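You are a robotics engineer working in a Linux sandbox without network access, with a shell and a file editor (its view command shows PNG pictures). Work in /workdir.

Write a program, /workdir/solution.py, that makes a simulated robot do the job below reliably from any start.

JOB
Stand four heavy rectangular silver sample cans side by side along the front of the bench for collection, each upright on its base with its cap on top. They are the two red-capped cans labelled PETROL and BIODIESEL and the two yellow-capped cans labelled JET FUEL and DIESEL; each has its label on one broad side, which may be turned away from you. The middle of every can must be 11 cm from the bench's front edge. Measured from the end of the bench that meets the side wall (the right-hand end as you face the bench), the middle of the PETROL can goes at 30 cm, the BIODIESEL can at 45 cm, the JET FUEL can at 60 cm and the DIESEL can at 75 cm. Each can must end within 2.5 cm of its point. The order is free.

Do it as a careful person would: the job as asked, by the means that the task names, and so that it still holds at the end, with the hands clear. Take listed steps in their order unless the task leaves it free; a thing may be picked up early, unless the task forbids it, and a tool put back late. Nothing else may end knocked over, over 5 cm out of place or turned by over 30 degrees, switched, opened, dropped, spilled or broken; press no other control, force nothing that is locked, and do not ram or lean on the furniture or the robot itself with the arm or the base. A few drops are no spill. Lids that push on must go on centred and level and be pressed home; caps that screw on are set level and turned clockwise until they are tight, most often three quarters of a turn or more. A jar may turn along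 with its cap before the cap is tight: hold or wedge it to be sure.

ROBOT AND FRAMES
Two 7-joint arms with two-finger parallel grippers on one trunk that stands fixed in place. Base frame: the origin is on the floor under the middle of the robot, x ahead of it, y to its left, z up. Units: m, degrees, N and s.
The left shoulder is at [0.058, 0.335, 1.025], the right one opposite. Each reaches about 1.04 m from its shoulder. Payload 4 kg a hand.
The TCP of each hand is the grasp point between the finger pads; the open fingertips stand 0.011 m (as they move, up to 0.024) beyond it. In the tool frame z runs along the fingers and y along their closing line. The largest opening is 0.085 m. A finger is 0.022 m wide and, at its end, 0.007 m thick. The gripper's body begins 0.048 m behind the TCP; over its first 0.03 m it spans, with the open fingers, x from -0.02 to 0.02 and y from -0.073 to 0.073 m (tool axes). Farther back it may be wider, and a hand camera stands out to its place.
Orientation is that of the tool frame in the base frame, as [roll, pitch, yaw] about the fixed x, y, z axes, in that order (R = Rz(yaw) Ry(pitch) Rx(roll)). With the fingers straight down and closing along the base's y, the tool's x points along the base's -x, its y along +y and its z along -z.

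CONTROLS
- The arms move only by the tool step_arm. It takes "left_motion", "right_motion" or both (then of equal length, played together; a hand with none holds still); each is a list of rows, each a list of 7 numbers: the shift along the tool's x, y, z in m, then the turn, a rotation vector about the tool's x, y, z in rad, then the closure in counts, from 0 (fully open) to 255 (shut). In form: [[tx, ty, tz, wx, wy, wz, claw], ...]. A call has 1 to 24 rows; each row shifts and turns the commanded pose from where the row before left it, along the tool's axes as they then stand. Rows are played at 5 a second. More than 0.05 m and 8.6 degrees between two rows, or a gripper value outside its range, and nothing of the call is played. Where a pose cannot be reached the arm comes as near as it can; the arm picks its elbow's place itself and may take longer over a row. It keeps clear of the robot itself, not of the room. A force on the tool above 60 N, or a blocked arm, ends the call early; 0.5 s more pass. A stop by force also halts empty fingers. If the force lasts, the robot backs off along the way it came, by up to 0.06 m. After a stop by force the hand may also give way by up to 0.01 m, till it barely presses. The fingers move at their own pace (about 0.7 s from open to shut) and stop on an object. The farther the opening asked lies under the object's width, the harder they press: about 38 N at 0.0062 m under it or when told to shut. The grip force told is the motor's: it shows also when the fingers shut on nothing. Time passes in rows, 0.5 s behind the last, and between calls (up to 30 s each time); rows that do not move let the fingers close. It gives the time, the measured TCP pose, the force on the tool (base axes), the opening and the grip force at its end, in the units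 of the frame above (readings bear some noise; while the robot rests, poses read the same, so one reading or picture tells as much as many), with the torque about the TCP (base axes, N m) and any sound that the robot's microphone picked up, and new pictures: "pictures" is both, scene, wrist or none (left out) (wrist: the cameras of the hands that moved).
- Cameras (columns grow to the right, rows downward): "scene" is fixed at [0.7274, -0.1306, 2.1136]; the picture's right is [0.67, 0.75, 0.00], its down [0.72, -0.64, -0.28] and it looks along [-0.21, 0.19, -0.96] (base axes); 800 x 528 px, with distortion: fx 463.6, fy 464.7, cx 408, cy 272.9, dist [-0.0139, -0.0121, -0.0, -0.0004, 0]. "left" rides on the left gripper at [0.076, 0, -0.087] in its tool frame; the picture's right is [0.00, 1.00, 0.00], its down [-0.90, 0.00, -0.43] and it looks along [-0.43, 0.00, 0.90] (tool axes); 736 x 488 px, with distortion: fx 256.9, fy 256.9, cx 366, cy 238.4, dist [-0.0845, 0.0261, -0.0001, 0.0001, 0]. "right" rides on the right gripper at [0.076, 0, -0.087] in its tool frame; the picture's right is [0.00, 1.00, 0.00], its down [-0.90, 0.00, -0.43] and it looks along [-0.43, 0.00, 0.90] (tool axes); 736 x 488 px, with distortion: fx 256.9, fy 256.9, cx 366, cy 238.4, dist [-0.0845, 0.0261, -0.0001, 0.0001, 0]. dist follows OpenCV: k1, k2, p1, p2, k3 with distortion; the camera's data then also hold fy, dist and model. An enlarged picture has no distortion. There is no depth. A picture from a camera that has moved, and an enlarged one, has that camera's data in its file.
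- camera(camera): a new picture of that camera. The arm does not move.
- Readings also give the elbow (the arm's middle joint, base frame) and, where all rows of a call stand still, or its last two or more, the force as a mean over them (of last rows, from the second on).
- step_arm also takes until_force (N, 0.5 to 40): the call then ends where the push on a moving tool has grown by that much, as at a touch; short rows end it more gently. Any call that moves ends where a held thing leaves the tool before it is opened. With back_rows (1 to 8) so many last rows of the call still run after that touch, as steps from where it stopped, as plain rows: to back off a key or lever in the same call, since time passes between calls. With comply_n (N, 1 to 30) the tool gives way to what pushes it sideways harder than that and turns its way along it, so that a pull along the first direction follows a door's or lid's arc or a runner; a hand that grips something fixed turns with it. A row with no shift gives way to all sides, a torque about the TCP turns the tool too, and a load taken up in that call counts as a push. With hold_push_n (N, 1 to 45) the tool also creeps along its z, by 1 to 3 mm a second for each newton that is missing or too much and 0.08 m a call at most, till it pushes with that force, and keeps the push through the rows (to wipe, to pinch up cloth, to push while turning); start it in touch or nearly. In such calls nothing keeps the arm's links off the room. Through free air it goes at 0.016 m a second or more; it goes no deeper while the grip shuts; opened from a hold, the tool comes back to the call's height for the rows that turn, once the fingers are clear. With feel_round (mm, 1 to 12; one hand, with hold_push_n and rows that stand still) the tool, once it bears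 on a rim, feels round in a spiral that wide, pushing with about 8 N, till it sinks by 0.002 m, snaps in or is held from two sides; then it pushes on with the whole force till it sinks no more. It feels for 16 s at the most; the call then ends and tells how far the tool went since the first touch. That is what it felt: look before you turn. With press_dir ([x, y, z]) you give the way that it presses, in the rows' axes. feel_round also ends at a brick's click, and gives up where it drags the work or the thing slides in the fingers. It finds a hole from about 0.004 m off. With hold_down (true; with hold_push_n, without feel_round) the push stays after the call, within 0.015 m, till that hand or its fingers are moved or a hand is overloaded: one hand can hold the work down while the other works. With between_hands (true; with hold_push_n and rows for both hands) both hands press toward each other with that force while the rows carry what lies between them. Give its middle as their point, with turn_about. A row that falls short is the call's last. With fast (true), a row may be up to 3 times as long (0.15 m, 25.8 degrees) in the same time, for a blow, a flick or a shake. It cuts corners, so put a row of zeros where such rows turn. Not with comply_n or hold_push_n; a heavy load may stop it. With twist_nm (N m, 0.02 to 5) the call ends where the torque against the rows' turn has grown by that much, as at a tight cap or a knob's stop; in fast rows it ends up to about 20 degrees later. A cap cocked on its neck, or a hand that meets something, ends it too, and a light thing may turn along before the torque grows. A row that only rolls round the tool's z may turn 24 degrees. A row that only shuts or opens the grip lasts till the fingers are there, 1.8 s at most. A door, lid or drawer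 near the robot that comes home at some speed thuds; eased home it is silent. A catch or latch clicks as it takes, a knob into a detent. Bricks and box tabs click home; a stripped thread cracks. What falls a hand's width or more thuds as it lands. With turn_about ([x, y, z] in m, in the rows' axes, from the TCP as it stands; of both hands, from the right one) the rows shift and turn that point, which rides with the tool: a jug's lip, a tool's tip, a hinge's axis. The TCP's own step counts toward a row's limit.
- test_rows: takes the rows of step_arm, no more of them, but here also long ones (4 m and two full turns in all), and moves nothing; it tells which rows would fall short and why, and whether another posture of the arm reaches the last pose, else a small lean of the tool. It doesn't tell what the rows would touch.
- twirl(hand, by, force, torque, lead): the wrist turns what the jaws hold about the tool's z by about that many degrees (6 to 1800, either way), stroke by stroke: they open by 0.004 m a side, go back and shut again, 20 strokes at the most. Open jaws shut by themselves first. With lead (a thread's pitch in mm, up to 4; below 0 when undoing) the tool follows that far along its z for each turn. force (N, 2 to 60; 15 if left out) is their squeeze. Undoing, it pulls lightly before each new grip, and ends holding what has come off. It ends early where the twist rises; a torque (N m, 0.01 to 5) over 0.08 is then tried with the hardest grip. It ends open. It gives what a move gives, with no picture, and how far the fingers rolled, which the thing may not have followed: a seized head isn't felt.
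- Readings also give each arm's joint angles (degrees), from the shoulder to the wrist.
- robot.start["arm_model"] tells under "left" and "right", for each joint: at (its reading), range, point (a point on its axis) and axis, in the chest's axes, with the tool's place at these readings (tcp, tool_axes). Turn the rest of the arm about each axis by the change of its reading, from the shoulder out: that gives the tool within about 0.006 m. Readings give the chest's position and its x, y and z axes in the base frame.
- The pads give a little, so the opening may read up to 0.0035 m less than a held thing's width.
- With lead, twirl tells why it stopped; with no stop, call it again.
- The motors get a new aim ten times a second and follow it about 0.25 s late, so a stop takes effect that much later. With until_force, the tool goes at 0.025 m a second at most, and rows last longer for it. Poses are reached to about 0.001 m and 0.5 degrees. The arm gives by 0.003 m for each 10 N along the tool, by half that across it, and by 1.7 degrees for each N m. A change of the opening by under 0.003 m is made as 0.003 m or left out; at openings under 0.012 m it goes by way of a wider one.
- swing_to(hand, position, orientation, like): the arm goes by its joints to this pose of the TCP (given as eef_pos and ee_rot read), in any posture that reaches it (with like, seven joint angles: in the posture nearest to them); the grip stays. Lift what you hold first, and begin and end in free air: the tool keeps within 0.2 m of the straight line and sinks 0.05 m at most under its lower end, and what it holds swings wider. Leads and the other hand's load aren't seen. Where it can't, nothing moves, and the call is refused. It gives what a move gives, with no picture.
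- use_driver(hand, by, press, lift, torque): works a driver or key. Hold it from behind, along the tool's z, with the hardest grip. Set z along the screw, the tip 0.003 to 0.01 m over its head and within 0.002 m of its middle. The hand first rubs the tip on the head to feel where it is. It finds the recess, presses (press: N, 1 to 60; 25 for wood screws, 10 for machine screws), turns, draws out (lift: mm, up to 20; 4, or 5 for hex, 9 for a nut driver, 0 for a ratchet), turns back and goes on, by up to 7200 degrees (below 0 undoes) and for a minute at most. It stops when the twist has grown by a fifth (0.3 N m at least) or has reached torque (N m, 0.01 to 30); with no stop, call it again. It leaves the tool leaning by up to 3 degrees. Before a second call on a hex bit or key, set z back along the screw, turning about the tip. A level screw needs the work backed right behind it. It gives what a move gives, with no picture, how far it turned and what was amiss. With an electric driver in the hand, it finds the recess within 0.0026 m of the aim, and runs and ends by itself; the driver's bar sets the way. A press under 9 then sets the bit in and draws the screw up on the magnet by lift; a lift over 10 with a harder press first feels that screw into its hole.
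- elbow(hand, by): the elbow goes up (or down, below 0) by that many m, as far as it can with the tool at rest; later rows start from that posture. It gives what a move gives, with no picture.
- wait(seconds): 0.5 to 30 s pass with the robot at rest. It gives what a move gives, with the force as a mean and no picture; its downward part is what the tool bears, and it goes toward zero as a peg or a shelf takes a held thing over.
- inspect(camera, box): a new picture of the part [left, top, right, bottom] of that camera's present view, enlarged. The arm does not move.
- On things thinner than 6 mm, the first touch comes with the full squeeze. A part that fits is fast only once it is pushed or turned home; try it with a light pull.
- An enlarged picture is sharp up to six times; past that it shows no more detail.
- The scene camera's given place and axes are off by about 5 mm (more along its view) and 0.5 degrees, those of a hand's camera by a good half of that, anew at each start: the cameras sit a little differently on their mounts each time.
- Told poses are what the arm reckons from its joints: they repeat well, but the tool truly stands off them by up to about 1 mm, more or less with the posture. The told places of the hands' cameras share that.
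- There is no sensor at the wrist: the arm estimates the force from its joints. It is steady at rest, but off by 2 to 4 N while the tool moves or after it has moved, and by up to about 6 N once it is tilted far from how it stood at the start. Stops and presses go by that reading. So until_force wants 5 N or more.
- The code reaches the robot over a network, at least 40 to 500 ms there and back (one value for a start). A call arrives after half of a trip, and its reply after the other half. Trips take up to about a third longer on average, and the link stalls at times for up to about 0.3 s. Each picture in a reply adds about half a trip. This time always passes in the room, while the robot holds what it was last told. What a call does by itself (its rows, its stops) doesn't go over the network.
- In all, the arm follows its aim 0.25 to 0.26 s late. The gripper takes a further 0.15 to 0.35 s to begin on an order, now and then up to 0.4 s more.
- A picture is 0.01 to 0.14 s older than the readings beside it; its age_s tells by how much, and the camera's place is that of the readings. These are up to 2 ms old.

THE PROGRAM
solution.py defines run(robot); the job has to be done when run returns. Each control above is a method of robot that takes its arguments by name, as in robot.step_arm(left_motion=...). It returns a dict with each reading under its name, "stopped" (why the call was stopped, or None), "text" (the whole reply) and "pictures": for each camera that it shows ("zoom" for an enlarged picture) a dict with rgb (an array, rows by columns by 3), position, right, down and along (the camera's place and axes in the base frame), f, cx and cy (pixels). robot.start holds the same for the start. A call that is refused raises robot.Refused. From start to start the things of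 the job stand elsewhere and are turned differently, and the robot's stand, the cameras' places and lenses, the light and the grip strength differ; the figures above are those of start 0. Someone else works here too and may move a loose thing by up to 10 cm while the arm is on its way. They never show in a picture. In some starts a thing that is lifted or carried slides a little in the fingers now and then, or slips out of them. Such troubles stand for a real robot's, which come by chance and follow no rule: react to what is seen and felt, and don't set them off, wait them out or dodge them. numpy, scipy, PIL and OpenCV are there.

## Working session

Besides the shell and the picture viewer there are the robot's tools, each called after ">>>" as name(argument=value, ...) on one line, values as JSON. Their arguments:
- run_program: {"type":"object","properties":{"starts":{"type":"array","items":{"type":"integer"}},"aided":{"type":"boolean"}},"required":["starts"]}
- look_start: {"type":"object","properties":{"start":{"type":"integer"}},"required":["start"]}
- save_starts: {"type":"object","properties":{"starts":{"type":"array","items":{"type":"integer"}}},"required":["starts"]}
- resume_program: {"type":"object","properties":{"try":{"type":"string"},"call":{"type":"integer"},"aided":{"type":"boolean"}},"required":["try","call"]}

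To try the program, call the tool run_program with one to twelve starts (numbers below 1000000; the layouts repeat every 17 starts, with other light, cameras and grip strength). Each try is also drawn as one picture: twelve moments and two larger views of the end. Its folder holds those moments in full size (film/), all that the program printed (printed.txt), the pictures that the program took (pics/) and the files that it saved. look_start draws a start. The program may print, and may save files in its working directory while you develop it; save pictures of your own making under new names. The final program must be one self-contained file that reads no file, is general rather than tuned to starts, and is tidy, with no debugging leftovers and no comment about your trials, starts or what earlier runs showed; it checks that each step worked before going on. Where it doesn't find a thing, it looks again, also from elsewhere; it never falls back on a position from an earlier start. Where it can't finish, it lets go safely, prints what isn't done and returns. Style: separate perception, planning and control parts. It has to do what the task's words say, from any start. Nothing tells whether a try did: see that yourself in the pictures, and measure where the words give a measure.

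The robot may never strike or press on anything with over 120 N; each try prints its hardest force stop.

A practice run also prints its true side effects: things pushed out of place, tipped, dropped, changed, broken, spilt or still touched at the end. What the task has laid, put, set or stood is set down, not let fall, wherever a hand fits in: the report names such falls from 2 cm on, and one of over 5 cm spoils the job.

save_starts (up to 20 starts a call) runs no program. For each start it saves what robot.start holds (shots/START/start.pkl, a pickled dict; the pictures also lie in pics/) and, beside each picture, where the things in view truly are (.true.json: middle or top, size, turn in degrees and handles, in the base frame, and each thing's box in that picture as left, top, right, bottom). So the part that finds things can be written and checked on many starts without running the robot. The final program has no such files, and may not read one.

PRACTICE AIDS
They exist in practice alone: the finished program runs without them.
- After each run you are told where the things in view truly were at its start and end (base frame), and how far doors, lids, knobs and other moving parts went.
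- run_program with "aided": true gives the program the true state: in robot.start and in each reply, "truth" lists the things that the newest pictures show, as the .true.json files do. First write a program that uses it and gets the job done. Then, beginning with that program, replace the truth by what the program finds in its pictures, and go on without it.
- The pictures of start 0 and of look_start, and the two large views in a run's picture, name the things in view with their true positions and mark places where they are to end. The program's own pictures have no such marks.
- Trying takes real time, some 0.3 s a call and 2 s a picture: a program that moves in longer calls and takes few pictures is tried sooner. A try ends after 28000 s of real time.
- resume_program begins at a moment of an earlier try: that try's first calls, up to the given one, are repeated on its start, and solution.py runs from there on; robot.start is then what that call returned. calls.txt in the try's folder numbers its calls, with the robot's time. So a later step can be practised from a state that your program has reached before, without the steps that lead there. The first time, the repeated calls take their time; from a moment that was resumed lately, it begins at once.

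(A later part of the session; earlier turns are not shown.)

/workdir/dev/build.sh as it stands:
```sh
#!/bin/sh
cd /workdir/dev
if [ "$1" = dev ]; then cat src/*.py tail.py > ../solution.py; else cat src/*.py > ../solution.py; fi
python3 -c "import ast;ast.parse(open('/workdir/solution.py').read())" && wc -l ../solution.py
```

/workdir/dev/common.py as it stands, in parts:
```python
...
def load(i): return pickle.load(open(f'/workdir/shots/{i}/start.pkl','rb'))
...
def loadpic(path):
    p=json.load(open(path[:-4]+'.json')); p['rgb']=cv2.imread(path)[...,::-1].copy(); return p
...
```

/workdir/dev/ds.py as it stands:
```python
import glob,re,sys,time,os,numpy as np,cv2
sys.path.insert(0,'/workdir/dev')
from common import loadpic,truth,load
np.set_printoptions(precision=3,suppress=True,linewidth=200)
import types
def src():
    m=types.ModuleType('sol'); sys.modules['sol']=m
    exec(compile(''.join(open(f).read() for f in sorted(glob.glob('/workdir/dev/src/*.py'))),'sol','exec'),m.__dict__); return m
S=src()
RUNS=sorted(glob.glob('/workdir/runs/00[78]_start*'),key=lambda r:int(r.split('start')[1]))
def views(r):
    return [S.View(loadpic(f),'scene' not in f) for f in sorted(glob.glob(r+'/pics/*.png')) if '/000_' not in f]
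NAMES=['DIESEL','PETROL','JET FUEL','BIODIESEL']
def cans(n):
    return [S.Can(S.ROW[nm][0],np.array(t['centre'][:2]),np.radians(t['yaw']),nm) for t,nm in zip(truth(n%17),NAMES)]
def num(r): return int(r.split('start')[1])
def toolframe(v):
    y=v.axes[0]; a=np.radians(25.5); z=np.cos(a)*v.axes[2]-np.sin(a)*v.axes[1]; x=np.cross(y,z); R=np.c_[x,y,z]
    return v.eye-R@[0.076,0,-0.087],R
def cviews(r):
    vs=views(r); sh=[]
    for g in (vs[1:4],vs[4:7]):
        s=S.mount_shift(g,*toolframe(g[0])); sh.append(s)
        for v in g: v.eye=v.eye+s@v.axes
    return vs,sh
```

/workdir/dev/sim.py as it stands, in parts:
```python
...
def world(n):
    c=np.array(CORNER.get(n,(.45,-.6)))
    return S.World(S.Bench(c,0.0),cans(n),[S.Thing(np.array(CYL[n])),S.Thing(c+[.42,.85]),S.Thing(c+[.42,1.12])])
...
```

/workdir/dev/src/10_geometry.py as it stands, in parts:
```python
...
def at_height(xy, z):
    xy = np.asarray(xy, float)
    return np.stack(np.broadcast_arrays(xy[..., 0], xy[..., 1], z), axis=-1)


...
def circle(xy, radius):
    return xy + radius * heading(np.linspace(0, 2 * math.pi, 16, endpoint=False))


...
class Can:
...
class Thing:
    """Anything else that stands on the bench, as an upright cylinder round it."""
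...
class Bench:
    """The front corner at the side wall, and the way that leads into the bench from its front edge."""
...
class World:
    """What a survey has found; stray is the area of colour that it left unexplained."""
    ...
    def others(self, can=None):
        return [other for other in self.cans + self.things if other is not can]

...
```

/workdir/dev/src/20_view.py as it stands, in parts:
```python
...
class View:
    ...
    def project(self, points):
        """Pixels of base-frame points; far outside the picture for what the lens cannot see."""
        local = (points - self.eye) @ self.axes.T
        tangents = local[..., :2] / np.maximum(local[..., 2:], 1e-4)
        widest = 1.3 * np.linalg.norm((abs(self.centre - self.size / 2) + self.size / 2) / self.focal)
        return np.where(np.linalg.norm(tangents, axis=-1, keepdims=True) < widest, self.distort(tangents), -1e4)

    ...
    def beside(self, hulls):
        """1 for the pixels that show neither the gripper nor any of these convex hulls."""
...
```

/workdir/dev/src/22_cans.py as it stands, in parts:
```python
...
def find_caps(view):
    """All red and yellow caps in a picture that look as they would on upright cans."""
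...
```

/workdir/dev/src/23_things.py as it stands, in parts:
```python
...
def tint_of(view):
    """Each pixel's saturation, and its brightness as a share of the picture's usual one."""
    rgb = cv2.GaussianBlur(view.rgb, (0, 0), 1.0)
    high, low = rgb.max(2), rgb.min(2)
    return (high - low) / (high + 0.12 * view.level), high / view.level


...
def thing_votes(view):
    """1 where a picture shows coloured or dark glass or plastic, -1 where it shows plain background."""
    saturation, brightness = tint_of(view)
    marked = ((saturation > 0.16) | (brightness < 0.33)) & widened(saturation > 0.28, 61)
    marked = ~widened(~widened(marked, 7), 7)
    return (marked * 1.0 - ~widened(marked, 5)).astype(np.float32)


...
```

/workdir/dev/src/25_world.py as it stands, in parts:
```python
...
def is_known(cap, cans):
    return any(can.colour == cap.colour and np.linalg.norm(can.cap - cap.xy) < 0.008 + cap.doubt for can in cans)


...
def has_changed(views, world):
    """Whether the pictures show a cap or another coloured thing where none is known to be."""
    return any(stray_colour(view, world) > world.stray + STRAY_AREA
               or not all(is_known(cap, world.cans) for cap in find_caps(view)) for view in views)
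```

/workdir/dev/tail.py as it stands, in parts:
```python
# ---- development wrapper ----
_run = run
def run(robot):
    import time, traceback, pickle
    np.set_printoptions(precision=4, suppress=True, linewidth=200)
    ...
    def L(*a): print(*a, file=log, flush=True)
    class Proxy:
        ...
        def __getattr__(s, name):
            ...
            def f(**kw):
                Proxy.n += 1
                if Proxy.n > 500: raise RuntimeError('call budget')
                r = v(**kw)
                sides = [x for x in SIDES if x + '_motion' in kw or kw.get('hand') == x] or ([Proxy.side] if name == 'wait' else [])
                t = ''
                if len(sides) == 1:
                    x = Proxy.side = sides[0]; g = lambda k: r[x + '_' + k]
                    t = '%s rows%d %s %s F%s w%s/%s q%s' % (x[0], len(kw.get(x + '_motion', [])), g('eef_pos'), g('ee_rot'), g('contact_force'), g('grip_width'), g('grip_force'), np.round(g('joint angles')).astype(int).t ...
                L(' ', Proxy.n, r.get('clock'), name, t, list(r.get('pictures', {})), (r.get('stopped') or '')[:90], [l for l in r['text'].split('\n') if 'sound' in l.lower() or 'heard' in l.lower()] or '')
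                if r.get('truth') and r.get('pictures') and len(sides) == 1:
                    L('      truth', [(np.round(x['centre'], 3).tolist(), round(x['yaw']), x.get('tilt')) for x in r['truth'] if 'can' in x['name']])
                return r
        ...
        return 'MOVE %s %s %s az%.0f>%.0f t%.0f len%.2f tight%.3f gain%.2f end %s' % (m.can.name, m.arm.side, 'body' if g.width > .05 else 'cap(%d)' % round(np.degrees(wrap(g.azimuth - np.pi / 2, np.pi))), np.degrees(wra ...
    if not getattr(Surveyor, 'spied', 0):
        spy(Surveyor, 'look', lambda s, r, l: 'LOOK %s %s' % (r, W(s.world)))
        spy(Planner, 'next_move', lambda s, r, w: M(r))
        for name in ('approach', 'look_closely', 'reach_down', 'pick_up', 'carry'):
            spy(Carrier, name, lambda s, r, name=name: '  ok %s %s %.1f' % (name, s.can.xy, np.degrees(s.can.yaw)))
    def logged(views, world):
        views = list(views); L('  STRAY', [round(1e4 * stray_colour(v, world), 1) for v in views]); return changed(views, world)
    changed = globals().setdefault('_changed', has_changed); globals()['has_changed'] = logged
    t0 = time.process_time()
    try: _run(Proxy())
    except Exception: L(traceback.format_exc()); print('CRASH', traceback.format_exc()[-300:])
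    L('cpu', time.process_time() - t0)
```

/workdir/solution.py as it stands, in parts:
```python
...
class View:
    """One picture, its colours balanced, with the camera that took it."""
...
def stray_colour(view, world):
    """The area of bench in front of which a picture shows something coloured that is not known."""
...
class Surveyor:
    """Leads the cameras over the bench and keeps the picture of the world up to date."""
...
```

```bash
cd /workdir; cut -c1-200 runs/019_start835/calls.txt | sed -n 1,110p
```

```text
1 1.4 s step_arm
2 9.7 s swing_to
3 11.0 s step_arm
4 19.4 s swing_to
5 21.7 s step_arm
6 25.3 s step_arm
7 29.1 s step_arm
8 32.7 s step_arm
9 48.6 s step_arm
10 48.9 s inspect
11 50.9 s step_arm
12 51.2 s inspect
13 54.3 s step_arm
14 57.1 s swing_to
15 58.9 s swing_to
16 72.3 s step_arm
17 75.0 s step_arm
18 79.0 s step_arm
19 81.3 s step_arm
20 84.7 s step_arm
21 88.6 s step_arm
22 91.5 s step_arm
23 103.3 s swing_to
24 105.9 s swing_to
25 121.8 s step_arm
26 125.0 s step_arm
27 127.2 s step_arm
28 130.6 s step_arm
29 134.4 s step_arm
30 137.4 s step_arm
31 148.0 s swing_to
32 149.8 s swing_to
33 165.8 s step_arm
34 168.7 s step_arm
35 172.5 s step_arm
36 174.8 s step_arm
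37 178.2 s step_arm
38 182.1 s step_arm
39 184.3 s step_arm
40 195.8 s swing_to
41 197.6 s swing_to
42 214.8 s step_arm
43 217.9 s step_arm
44 225.1 s step_arm
45 227.6 s step_arm
46 231.2 s step_arm
47 233.5 s step_arm
48 236.9 s step_arm
49 240.7 s step_arm
50 242.9 s step_arm
51 253.4 s swing_to
52 255.2 s swing_to
53 271.2 s step_arm
54 274.2 s step_arm
55 279.0 s step_arm
56 281.5 s step_arm
57 284.9 s step_arm
58 288.7 s step_arm
59 291.0 s step_arm
60 301.2 s swing_to
61 303.1 s swing_to
62 317.1 s step_arm
63 319.6 s step_arm
64 325.5 s step_arm
65 327.8 s wait
66 329.8 s step_arm
67 331.6 s step_arm
68 332.8 s wait
69 338.9 s step_arm
70 340.4 s wait
71 341.6 s wait
72 343.4 s step_arm
73 344.8 s step_arm
74 346.9 s step_arm
75 350.9 s step_arm
76 352.1 s swing_to
77 354.5 s step_arm
78 357.9 s step_arm
79 361.4 s step_arm
80 363.6 s step_arm
81 371.7 s swing_to
82 373.5 s swing_to
83 382.5 s step_arm
84 385.6 s step_arm
85 387.9 s step_arm
86 391.3 s step_arm
87 394.5 s step_arm
88 397.5 s step_arm
89 406.6 s swing_to
90 408.4 s swing_to
91 417.6 s step_arm
92 420.1 s step_arm
93 426.6 s step_arm
94 429.1 s step_arm
95 431.9 s step_arm
96 434.2 s step_arm
97 437.6 s step_arm
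98 441.4 s step_arm
99 443.8 s step_arm
100 452.7 s swing_to
101 454.7 s swing_to
102 463.5 s step_arm
103 466.8 s step_arm
104 470.7 s step_arm
105 473.0 s step_arm
106 476.4 s step_arm
107 480.2 s step_arm
108 483.3 s step_arm
109 492.1 s swing_to
110 493.9 s swing_to
```

View /workdir/runs/019_start835/film.png

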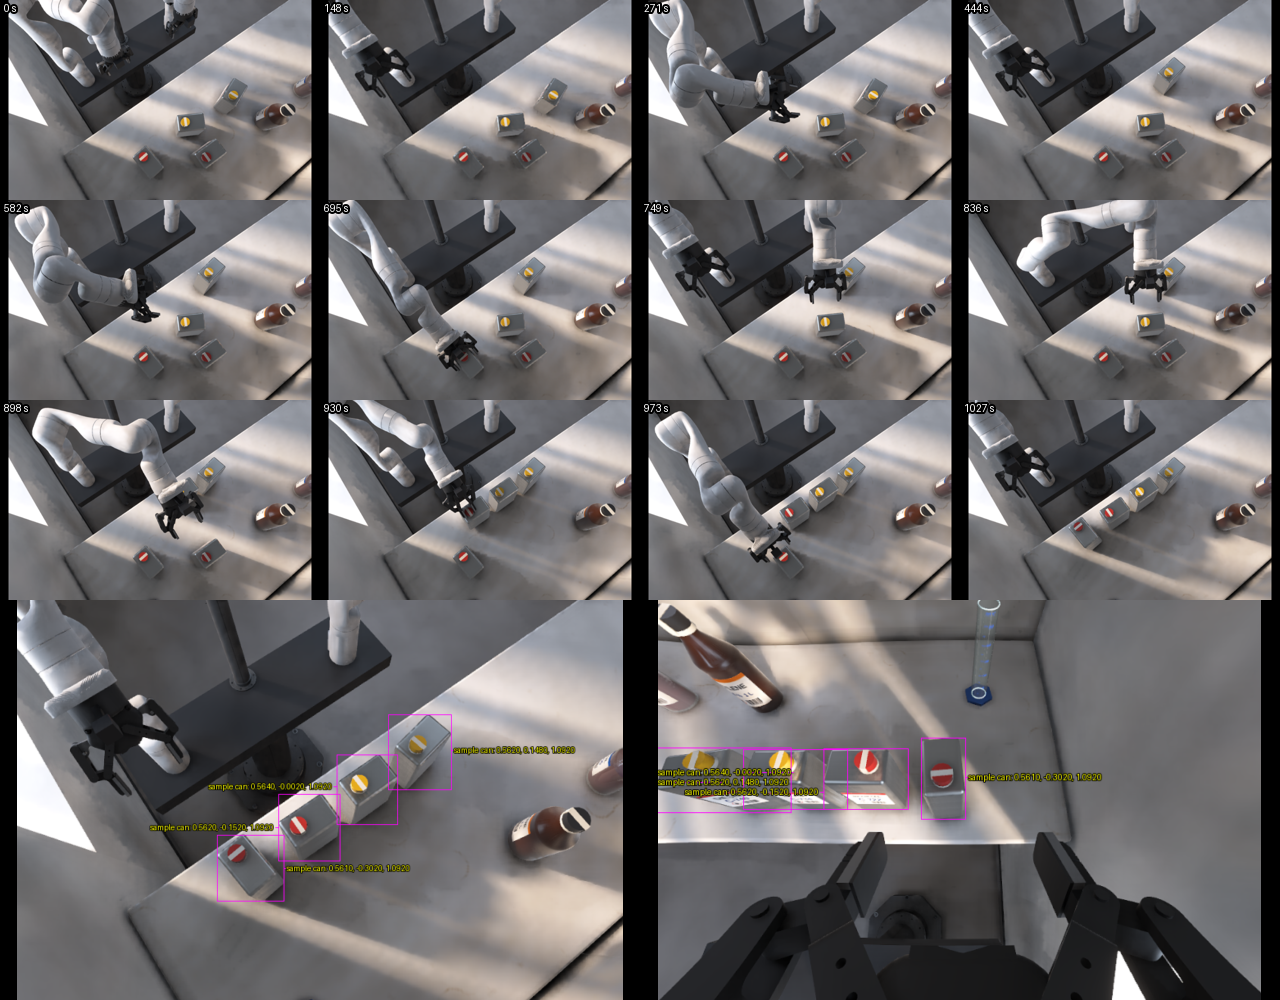

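```bash
cd /workdir/dev; cat stray.py; echo ----; cat common.py; echo ----; ls ../shots | wc -l; ls ../pics | wc -l; for d in ../runs/*; do n=$(ls $d/pics 2>/dev/null | wc -l); [ $n -gt 0 ] && echo $d $n; done | head -30; ls -la *.pkl; cp ../solution.py final_v1.py
```

```text
from ds import *
import copy,json,pickle
def area(view,world,mask,margin):
    step=0.004
    grid=S.level_grid(np.arange(0.01,0.60,step),np.arange(0.02,1.30,step))
    hulls=[h for k in world.others() for h in k.hulls(margin)]
    return float(view.sample(mask*view.beside(hulls),S.at_height(world.bench.place(grid),1.0)).sum())*step**2*1e4
out=[]
for r in sorted(glob.glob('/workdir/runs/014_start*')):
    L=open(r+'/log.txt').read().split('\n'); n=num(r); st=load(n%17); models={s:S.ArmModel(st,s) for s in S.SIDES}
    pics=sorted(glob.glob(r+'/pics/*.png')); groups={}
    for f in pics: groups.setdefault(f.split('/')[-1][:3],[]).append(f)
    keys=[k for k in sorted(groups) if k!='000']; ki=0; world=None; first=False
    both=[groups[k] for k in keys if len(groups[k])==2 and 'scene' not in ''.join(groups[k])][:3]
    sh={}
    for j,side in enumerate(S.SIDES):
        g=[S.View(loadpic(b[j]),True) for b in both][::-1]; sh[side]=S.mount_shift(g,*toolframe(g[0]))
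    for i,l in enumerate(L):
        if l.startswith('LOOK'):
            b=[float(x) for x in re.findall(r'-?\d+\.?\d*',l)]
            cs=[]
            for m in L[i+1:i+5]:
                x=[float(x) for x in re.findall(r'-?\d+\.?\d*',m)]; cs.append(S.Can('red' if ' red ' in m else 'yellow',np.array(x[:2]),np.radians(x[2])))
            world=S.World(S.Bench(np.array(b[:2]),np.radians(b[2])),cs,[S.Thing(t) for t in eval(L[i+5].strip()[7:],{'array':np.array})])
        if l.startswith('MOVE'): first=True; side=l.split(' cap')[0].split(' body')[0].split()[-1]
        if re.search(r"\['(scene|left|right|zoom)",l):
            fs=groups[keys[ki]]; ki+=1
            if first:
                first=False
                q=np.radians(eval(re.search(r'q(\[[^\]]*\])',l).group(1)))
                vs=[]
                for f in fs:
                    if 'scene' in f:
                        v=S.View(loadpic(f),False)
                        balls=np.vstack([p for s in S.SIDES for p in models[s].balls(q if s==side else models[s].home)])
                        v.clear=v.beside([b[:3]+(b[3]+0.015)*S.circle(0,1)@v.axes[:2] for b in balls]); v.eye=v.eye+S.scene_offset(v,world.cans)
                    else: v=S.View(loadpic(f),True,sh[side])
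                    vs.append(v)
                res={}
                for name,fn,mg in (('sat',lambda v:(S.tint_of(v)[0]>0.35)*1.0,0.015),('sat28',lambda v:(S.tint_of(v)[0]>0.28)*1.0,0.005),('votes',lambda v:(S.thing_votes(v)>0.5)*1.0,0.015),('votes5',lambda v:(S.thing_votes(v)>0.5)*1.0,0.005)):
                    M=[fn(v).astype(np.float32) for v in vs]
                    base=[area(v,world,m,mg) for v,m in zip(vs,M)]; mv=[]
                    for k in range(3):
                        for a in (0.5,2.6,4.7):
                            w=copy.deepcopy(world); w.things[k].xy=w.things[k].xy+0.05*S.heading(a)
                            mv.append(max(area(v,w,m,mg) for v,m in zip(vs,M)))
                    res[name]=(base,mv)
                out.append((fs[0][14:],res))
pickle.dump(out,open('stray.pkl','wb'))
for name in out[0][1]:
    B=np.array([o[1][name][0] for o in out]); M=np.array([o[1][name][1] for o in out]).ravel()
    print(name,'base hand',np.sort(B[:,0])[-4:],'scene',np.sort(B[:,1])[-4:],'moved >',{t:round(float((M>t).mean()),2) for t in (1,2,3,5,10)})
----
import numpy as np, cv2, json, pickle
from scipy.spatial.transform import Rotation as Rot
def load(i): return pickle.load(open(f'/workdir/shots/{i}/start.pkl','rb'))
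def truth(i): return json.load(open(f'/workdir/shots/{i}/pics/000_scene.true.json'))['things']
def loadpic(path):
    p=json.load(open(path[:-4]+'.json')); p['rgb']=cv2.imread(path)[...,::-1].copy(); return p
def KD(p):
    K=np.array([[p['f'],0,p['cx']],[0,p.get('fy',p['f']),p['cy']],[0,0,1.]]); D=np.array(p.get('dist',np.zeros(5)),float)
    R=np.array([p['right'],p['down'],p['along']],float); return K,D,R,np.array(p['position'],float)
def proj(p,X):
    K,D,R,c=KD(p); X=np.asarray(X,float); q=(X.reshape(-1,3)-c)@R.T
    return cv2.projectPoints(q,np.zeros(3),np.zeros(3),K,D)[0].reshape(X.shape[:-1]+(2,))
def back(p,uv,z):
    K,D,R,c=KD(p); n=cv2.undistortPoints(np.asarray(uv,float).reshape(-1,1,2),K,D).reshape(-1,2)
    d=np.c_[n,np.ones(len(n))]@R; return c+d*((z-c[2])/d[:,2])[:,None]
def ortho(p,z,x0=0.3,x1=1.3,y0=-0.7,y1=0.8,res=0.002):
    xs=np.arange(x1,x0,-res); ys=np.arange(y1,y0,-res)
    X=np.stack(np.broadcast_arrays(xs[:,None],ys[None,:],z),-1)
    uv=proj(p,X).astype(np.float32)
    return cv2.remap(p['rgb'],uv[...,0],uv[...,1],cv2.INTER_LINEAR)
----
17
0
../runs/002_start8 1
-rw-r--r-- 1 agent agent 81225 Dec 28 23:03 flip.pkl
-rw-r--r-- 1 agent agent 28033 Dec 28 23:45 stray.pkl
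```

```bash
cd /workdir/dev; cp tail.py tail_log.py
python3 - <<'EOF'
s=open('tail.py').read()
old=s[s.index("    def logged(views, world):"):s.index("    changed = globals()")]
new='''    import zlib, os
    records = []
    if not getattr(View, 'spied', 0):
        View.spied = 1; init = View.__init__
        def tagged(s, picture, *a): init(s, picture, *a); s.tag = zlib.crc32(np.ascontiguousarray(picture['rgb'][..., :3], np.uint8).tobytes())
        View.__init__ = tagged
    def record(kind, views, world):
        records.append(dict(kind=kind, call=Proxy.n, views=[(v.tag, v.on_hand, v.eye.copy(), None if v.on_hand else zlib.compress(v.clear.astype(np.uint8).tobytes())) for v in views],
            bench=(world.bench.corner, world.bench.yaw), cans=[(c.colour, c.xy.copy(), c.yaw, c.name) for c in world.cans], things=[t.xy for t in world.things], stray=world.stray))
        pickle.dump(records, open('records.pkl', 'wb'))
    labels = globals().setdefault('_labels', Surveyor.read_labels)
    def surveyed(s, world, shots): labels(s, world, shots); record('survey', [v for _, _, v in shots], world)
    Surveyor.read_labels = surveyed
    def logged(views, world, *a):
        views = list(views); record('check', views, world); r = changed(views, world, *a)
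        L('  STRAY', [round(1e4 * stray_colour(v, world), 1) for v in views], r); return r
'''
s=s.replace(old,new).replace("Proxy.n > 500","Proxy.n > BUDGET").replace("_run = run\n","_run = run\nBUDGET = 500\n")
open('tail.py','w').write(s)
EOF
./build.sh dev; sed -i 's/^BUDGET = 500/BUDGET = 80/' ../solution.py
```

```text
1446 ../solution.py
```

>>> run_program(starts=[835], aided=true)

```text
start 835: the program ran to its end; ended at 258 s after 80 calls; force stops 0; side effects: none; picture: runs/020_start835/film.png
truly, at the start (base frame, m): sample can middle [0.694, 0.163, 1.092], turned -70.0 degrees; sample can middle [0.711, -0.288, 1.092], turned -175.0 degrees; sample can middle [0.687, -0.063, 1.092], turned -120.0 degrees; sample can middle [0.826, -0.077, 1.092], turned -92.0 degrees
truly, at the end (base frame, m): sample can middle [0.563, 0.147, 1.092], turned -80.0 degrees; sample can middle [0.711, -0.288, 1.092], turned -175.0 degrees; sample can middle [0.687, -0.063, 1.092], turned -120.0 degrees; sample can middle [0.826, -0.077, 1.092], turned -92.0 degrees
PETROL: something on the bench has moved
JET FUEL: something on the bench has moved
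PETROL: something on the bench has moved
PETROL: something on the bench has moved
JET FUEL: something on the bench has moved
CRASH 70, in call
    return getattr(self.robot, control)(**arguments)
           ~~~~~~~~~~~~~~~~~~~~~~~~~~~~^^^^^^^^^^^^^
  File "solution.py", line 1397, in f
    if Proxy.n > BUDGET: raise RuntimeError('call budget')
                         ^^^^^^^^^^^^^^^^^^^^^^^^^^^^^^^^^
RuntimeError: call budget
```

```bash
cd /workdir/dev; ./build.sh; grep -E "STRAY|LOOK|MOVE|things|!!" ../runs/020_start835/log.txt | cut -c1-200; cat ds.py; cat mont.py
cat > rec.py <<'EOF'
import sys, glob, zlib, pickle, re
sys.path.insert(0,'/workdir/dev')
from common import *
import types
S=types.ModuleType('S'); sys.modules['S']=S
exec(''.join(open(f).read() for f in sorted(glob.glob('/workdir/dev/src/*.py'))),S.__dict__)
def records(run):
    files={zlib.crc32(np.ascontiguousarray(cv2.imread(f)[...,::-1]).tobytes()):f for f in glob.glob(run+'/pics/*.png')}
    for r in pickle.load(open(run+'/records.pkl','rb')):
        w=S.World(S.Bench(*r['bench']),[S.Can(*c) for c in r['cans']],[S.Thing(t) for t in r['things']],r['stray'])
        def make(r=r):
            vs=[]
            for tag,on_hand,eye,clear in r['views']:
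                p=loadpic(files[tag]); v=S.View(p,on_hand); v.eye=eye; v.file=files[tag]; v.raw=p['rgb']
                if clear: v.clear=np.frombuffer(zlib.decompress(clear),np.uint8).reshape(v.clear.shape).astype(np.float32)
                vs.append(v)
            return vs
        yield r['kind'],r['call'],w,make
def overlay(v,w):
    hulls=[h for k in w.others() for h in k.hulls(0.012)]
    b=v.beside(hulls); m=(S.thing_votes(v)>0.5)*b
    im=v.raw[...,::-1].copy()
    cs,_=cv2.findContours((b<0.5).astype(np.uint8),cv2.RETR_LIST,cv2.CHAIN_APPROX_NONE); cv2.drawContours(im,cs,-1,(255,255,0),1)
    cs,_=cv2.findContours((m>0.5).astype(np.uint8),cv2.RETR_LIST,cv2.CHAIN_APPROX_NONE); cv2.drawContours(im,cs,-1,(255,0,255),1)
    for c in S.find_caps(v): cv2.circle(im,tuple(v.project(S.at_height(c.xy,S.CAP_TOP)[None])[0].round().astype(int).tolist()),4,(0,255,0) if S.is_known(c,w.cans) else (0,0,255),-1)
    cv2.putText(im,'%s %.1f'%(v.file[-14:],1e4*S.stray_colour(v,w)),(5,15),0,0.5,(0,255,0),1)
    return cv2.resize(im,(736,488))
EOF
cat > a1.py <<'EOF'
from rec import *
ims=[]
for kind,call,w,make in records(sys.argv[1]):
    if kind=='check':
        for v in make():
            if S.has_changed([v],w): ims.append(overlay(v,w)); print(call,v.file,S.stray_colour(v,w)*1e4,[(c.colour,c.xy,c.fit) for c in S.find_caps(v) if not S.is_known(c,w.cans)])
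ims=(ims+[ims[0]*0]*4)[:4]
cv2.imwrite('o.png',np.vstack([np.hstack(ims[:2]),np.hstack(ims[2:])]))
EOF
python3 a1.py ../runs/020_start835
```

```text
1379 ../solution.py
LOOK True bench [ 0.4508 -0.6008] -0.25 stray 2.2
    things [array([0.874, 0.253]), array([0.8766, 0.5138]), array([ 0.8728, -0.3856])]
MOVE PETROL right body az5>5 t30 len0.15 tight0.074 gain1.06 end [ 0.5621 -0.3012 -3.0568]
  STRAY [0.0, 0.0] False
  STRAY [8.0, 0.0] True
!! look_closely Trouble('something on the bench has moved')
LOOK True bench [ 0.4508 -0.6008] -0.25 stray 2.2
    things [array([0.8739, 0.2528]), array([0.8755, 0.5137]), array([ 0.8727, -0.3857])]
MOVE JET FUEL right body az60>90 t40 len0.14 tight0.049 gain1.03 end [ 0.5634 -0.0013 -1.5748]
  STRAY [6.2, 0.0] False
  STRAY [9.3, 0.0] True
!! look_closely Trouble('something on the bench has moved')
LOOK True bench [ 0.4508 -0.6008] -0.25 stray 1.9
    things [array([0.8741, 0.2527]), array([0.8756, 0.5152]), array([ 0.873 , -0.3858])]
MOVE PETROL right body az5>5 t20 len0.15 tight0.074 gain1.05 end [ 0.5621 -0.3012 -3.0563]
  STRAY [0.0, 0.0] False
  STRAY [8.5, 5.2] True
!! look_closely Trouble('something on the bench has moved')
LOOK True bench [ 0.4508 -0.6008] -0.25 stray 2.3
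    things [array([0.874, 0.254]), array([0.8754, 0.5141]), array([ 0.8726, -0.3855])]
MOVE PETROL right body az5>5 t40 len0.15 tight0.074 gain1.04 end [ 0.5621 -0.3012 -3.0577]
  STRAY [0.0, 0.0] False
  STRAY [5.1, 0.0] False
  STRAY [8.7, 0.0] True
!! reach_down Trouble('something on the bench has moved')
LOOK True bench [ 0.4508 -0.6008] -0.25 stray 2.6
    things [array([0.8742, 0.253 ]), array([0.8767, 0.5148]), array([ 0.8729, -0.3867])]
MOVE JET FUEL right body az60>90 t50 len0.14 tight0.048 gain1.01 end [ 0.5634 -0.0013 -1.5755]
  STRAY [5.1, 0.0] False
  STRAY [8.7, 0.0] True
!! look_closely Trouble('something on the bench has moved')
LOOK True bench [ 0.4508 -0.6008] -0.25 stray 2.2
    things [array([0.8739, 0.2534]), array([0.8752, 0.514 ]), array([ 0.8731, -0.386 ])]
MOVE DIESEL left body az-70>-80 t40 len0.13 tight0.076 gain1.00 end [ 0.5641  0.1487 -1.3963]
  STRAY [0.1, 0.0] False
  STRAY [0.3, 0.0] False
  STRAY [0.3, 0.0] False
!! look RuntimeError('call budget')
import glob,re,sys,time,os,numpy as np,cv2
sys.path.insert(0,'/workdir/dev')
from common import loadpic,truth,load
np.set_printoptions(precision=3,suppress=True,linewidth=200)
import types
def src():
    m=types.ModuleType('sol'); sys.modules['sol']=m
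    exec(compile(''.join(open(f).read() for f in sorted(glob.glob('/workdir/dev/src/*.py'))),'sol','exec'),m.__dict__); return m
S=src()
RUNS=sorted(glob.glob('/workdir/runs/00[78]_start*'),key=lambda r:int(r.split('start')[1]))
def views(r):
    return [S.View(loadpic(f),'scene' not in f) for f in sorted(glob.glob(r+'/pics/*.png')) if '/000_' not in f]
NAMES=['DIESEL','PETROL','JET FUEL','BIODIESEL']
def cans(n):
    return [S.Can(S.ROW[nm][0],np.array(t['centre'][:2]),np.radians(t['yaw']),nm) for t,nm in zip(truth(n%17),NAMES)]
def num(r): return int(r.split('start')[1])
def toolframe(v):
    y=v.axes[0]; a=np.radians(25.5); z=np.cos(a)*v.axes[2]-np.sin(a)*v.axes[1]; x=np.cross(y,z); R=np.c_[x,y,z]
    return v.eye-R@[0.076,0,-0.087],R
def cviews(r):
    vs=views(r); sh=[]
    for g in (vs[1:4],vs[4:7]):
        s=S.mount_shift(g,*toolframe(g[0])); sh.append(s)
        for v in g: v.eye=v.eye+s@v.axes
    return vs,sh
import sys,cv2,numpy as np
def mont(ims,out,cols=2,w=700):
    ims=[cv2.imread(i) if isinstance(i,str) else i for i in ims]
    h=int(w*0.663); g=[cv2.resize(i,(w,h),interpolation=cv2.INTER_AREA) for i in ims]
    while len(g)%cols: g.append(g[0]*0)
    cv2.imwrite(out,np.vstack([np.hstack(g[k:k+cols]) for k in range(0,len(g),cols)]))
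if __name__=='__main__':
    mont(sys.argv[3:],'/workdir/dev/o.png',int(sys.argv[1]),int(sys.argv[2]))
17 ../runs/020_start835/pics/022_scene.png 7.959375 []
26 ../runs/020_start835/pics/034_scene.png 9.25703125 []
35 ../runs/020_start835/pics/046_scene.png 8.5315625 []
45 ../runs/020_start835/pics/058_scene.png 8.680781249999999 []
55 ../runs/020_start835/pics/069_scene.png 8.650312499999998 []
```

View /workdir/dev/o.png

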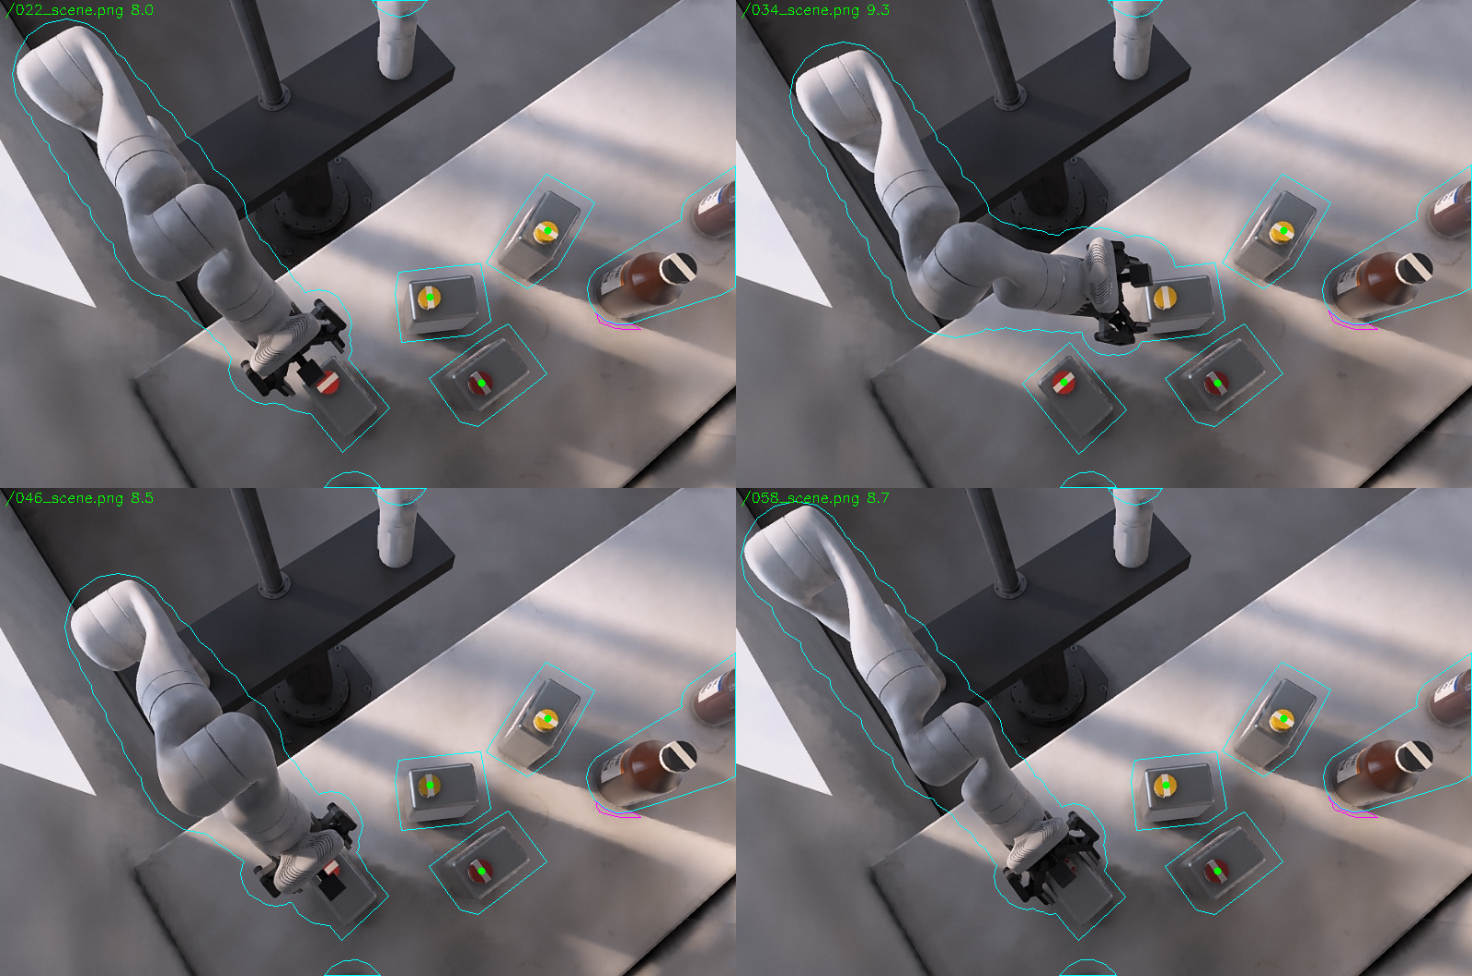

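```bash
cd /workdir/dev; cat > a2.py <<'EOF'
from rec import *
np.set_printoptions(precision=3,suppress=True)
for kind,call,w,make in list(records('../runs/020_start835'))[:6]:
    v=[v for v in make() if not v.on_hand][0]
    sat,br=S.tint_of(v); box=(slice(345,356),slice(660,690))
    gain=(v.raw[box].reshape(-1,3).mean(0)/v.rgb[box].reshape(-1,3).mean(0))
    print(kind,call,'raw',v.raw[box].reshape(-1,3).mean(0),'balance',gain,'sat',np.percentile(sat[box],[10,50,90]),'stray',round(1e4*S.stray_colour(v,w),1))
EOF
python3 a2.py; ./build.sh dev
```

```text
survey 13 raw [148.482 131.233 122.185] balance [1.006 0.975 1.017] sat [0.142 0.171 0.184] stray 2.2
check 16 raw [107.291  95.797  91.588] balance [1.009 0.974 1.015] sat [0.098 0.136 0.157] stray 0.0
check 17 raw [163.909 144.6   133.621] balance [1.01  0.974 1.014] sat [0.147 0.175 0.184] stray 8.0
survey 22 raw [148.876 131.594 122.439] balance [1.006 0.975 1.017] sat [0.14  0.172 0.184] stray 2.2
check 25 raw [153.476 135.315 124.609] balance [1.009 0.974 1.015] sat [0.147 0.178 0.191] stray 6.2
check 26 raw [163.755 144.3   133.355] balance [1.006 0.974 1.017] sat [0.153 0.181 0.19 ] stray 9.3
1446 ../solution.py
```

>>> run_program(starts=[117,118], aided=true)

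```text
start 117: the program ran to its end; ended at 348 s after 113 calls; force stops 0; side effects: none; picture: runs/021_start117/film.png
truly, at the start (base frame, m): sample can middle [0.691, 0.376, 1.092], turned -70.0 degrees; sample can middle [0.691, -0.099, 1.092], turned -175.0 degrees; sample can middle [0.72, 0.091, 1.092], turned -120.0 degrees; sample can middle [0.889, 0.043, 1.092], turned -92.0 degrees
truly, at the end (base frame, m): sample can middle [0.558, 0.101, 1.092], turned -90.0 degrees; sample can middle [0.558, -0.349, 1.092], turned -175.0 degrees; sample can middle [0.56, -0.049, 1.092], turned -91.0 degrees; sample can middle [0.558, -0.2, 1.092], turned -102.0 degrees
JET FUEL: the can no longer hangs free in the fingers
All four cans stand on their points.

start 118: the program ran to its end; ended at 382 s after 152 calls; force stops 0; side effects: none; picture: runs/021_start118/film.png
truly, at the start (base frame, m): sample can middle [0.759, 0.245, 1.092], turned -70.0 degrees; sample can middle [0.734, -0.17, 1.092], turned -175.0 degrees; sample can middle [0.74, 0.064, 1.092], turned -120.0 degrees; sample can middle [0.88, 0.079, 1.092], turned -92.0 degrees
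truly, at the end (base frame, m): sample can middle [0.562, 0.15, 1.092], turned -90.0 degrees; sample can middle [0.558, -0.3, 1.092], turned -175.0 degrees; sample can middle [0.56, 0.0, 1.092], turned -90.0 degrees; sample can middle [0.561, -0.149, 1.092], turned -91.0 degrees
PETROL: the can did not come up
PETROL: the can no longer hangs free in the fingers
JET FUEL: the can no longer hangs free in the fingers
DIESEL: the can no longer hangs free in the fingers
DIESEL: the can no longer hangs free in the fingers
All four cans stand on their points.
```

>>> save_starts(starts=[1000,1001,1002,1003,1004,1005,1006,1007,1008,1009,1010,1011,1012,1013,1014,1015,1016,1017,1018,1019])

```text
shots/1000: start.pkl, pics/000_scene.true.json, pics/000_right.true.json, pics/000_left.true.json
shots/1001: start.pkl, pics/000_scene.true.json, pics/000_right.true.json, pics/000_left.true.json
shots/1002: start.pkl, pics/000_scene.true.json, pics/000_right.true.json, pics/000_left.true.json
shots/1003: start.pkl, pics/000_scene.true.json, pics/000_right.true.json, pics/000_left.true.json
shots/1004: start.pkl, pics/000_scene.true.json, pics/000_right.true.json, pics/000_left.true.json
shots/1005: start.pkl, pics/000_scene.true.json, pics/000_right.true.json, pics/000_left.true.json
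shots/1006: start.pkl, pics/000_scene.true.json, pics/000_right.true.json, pics/000_left.true.json
shots/1007: start.pkl, pics/000_scene.true.json, pics/000_right.true.json, pics/000_left.true.json
shots/1008: start.pkl, pics/000_scene.true.json, pics/000_right.true.json, pics/000_left.true.json
shots/1009: start.pkl, pics/000_scene.true.json, pics/000_right.true.json, pics/000_left.true.json
shots/1010: start.pkl, pics/000_scene.true.json, pics/000_right.true.json, pics/000_left.true.json
shots/1011: start.pkl, pics/000_scene.true.json, pics/000_right.true.json, pics/000_left.true.json
shots/1012: start.pkl, pics/000_scene.true.json, pics/000_right.true.json, pics/000_left.true.json
shots/1013: start.pkl, pics/000_scene.true.json, pics/000_right.true.json, pics/000_left.true.json
shots/1014: start.pkl, pics/000_scene.true.json, pics/000_right.true.json, pics/000_left.true.json
shots/1015: start.pkl, pics/000_scene.true.json, pics/000_right.true.json, pics/000_left.true.json
shots/1016: start.pkl, pics/000_scene.true.json, pics/000_right.true.json, pics/000_left.true.json
shots/1017: start.pkl, pics/000_scene.true.json, pics/000_right.true.json, pics/000_left.true.json
shots/1018: start.pkl, pics/000_scene.true.json, pics/000_right.true.json, pics/000_left.true.json
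shots/1019: start.pkl, pics/000_scene.true.json, pics/000_right.true.json, pics/000_left.true.json
```

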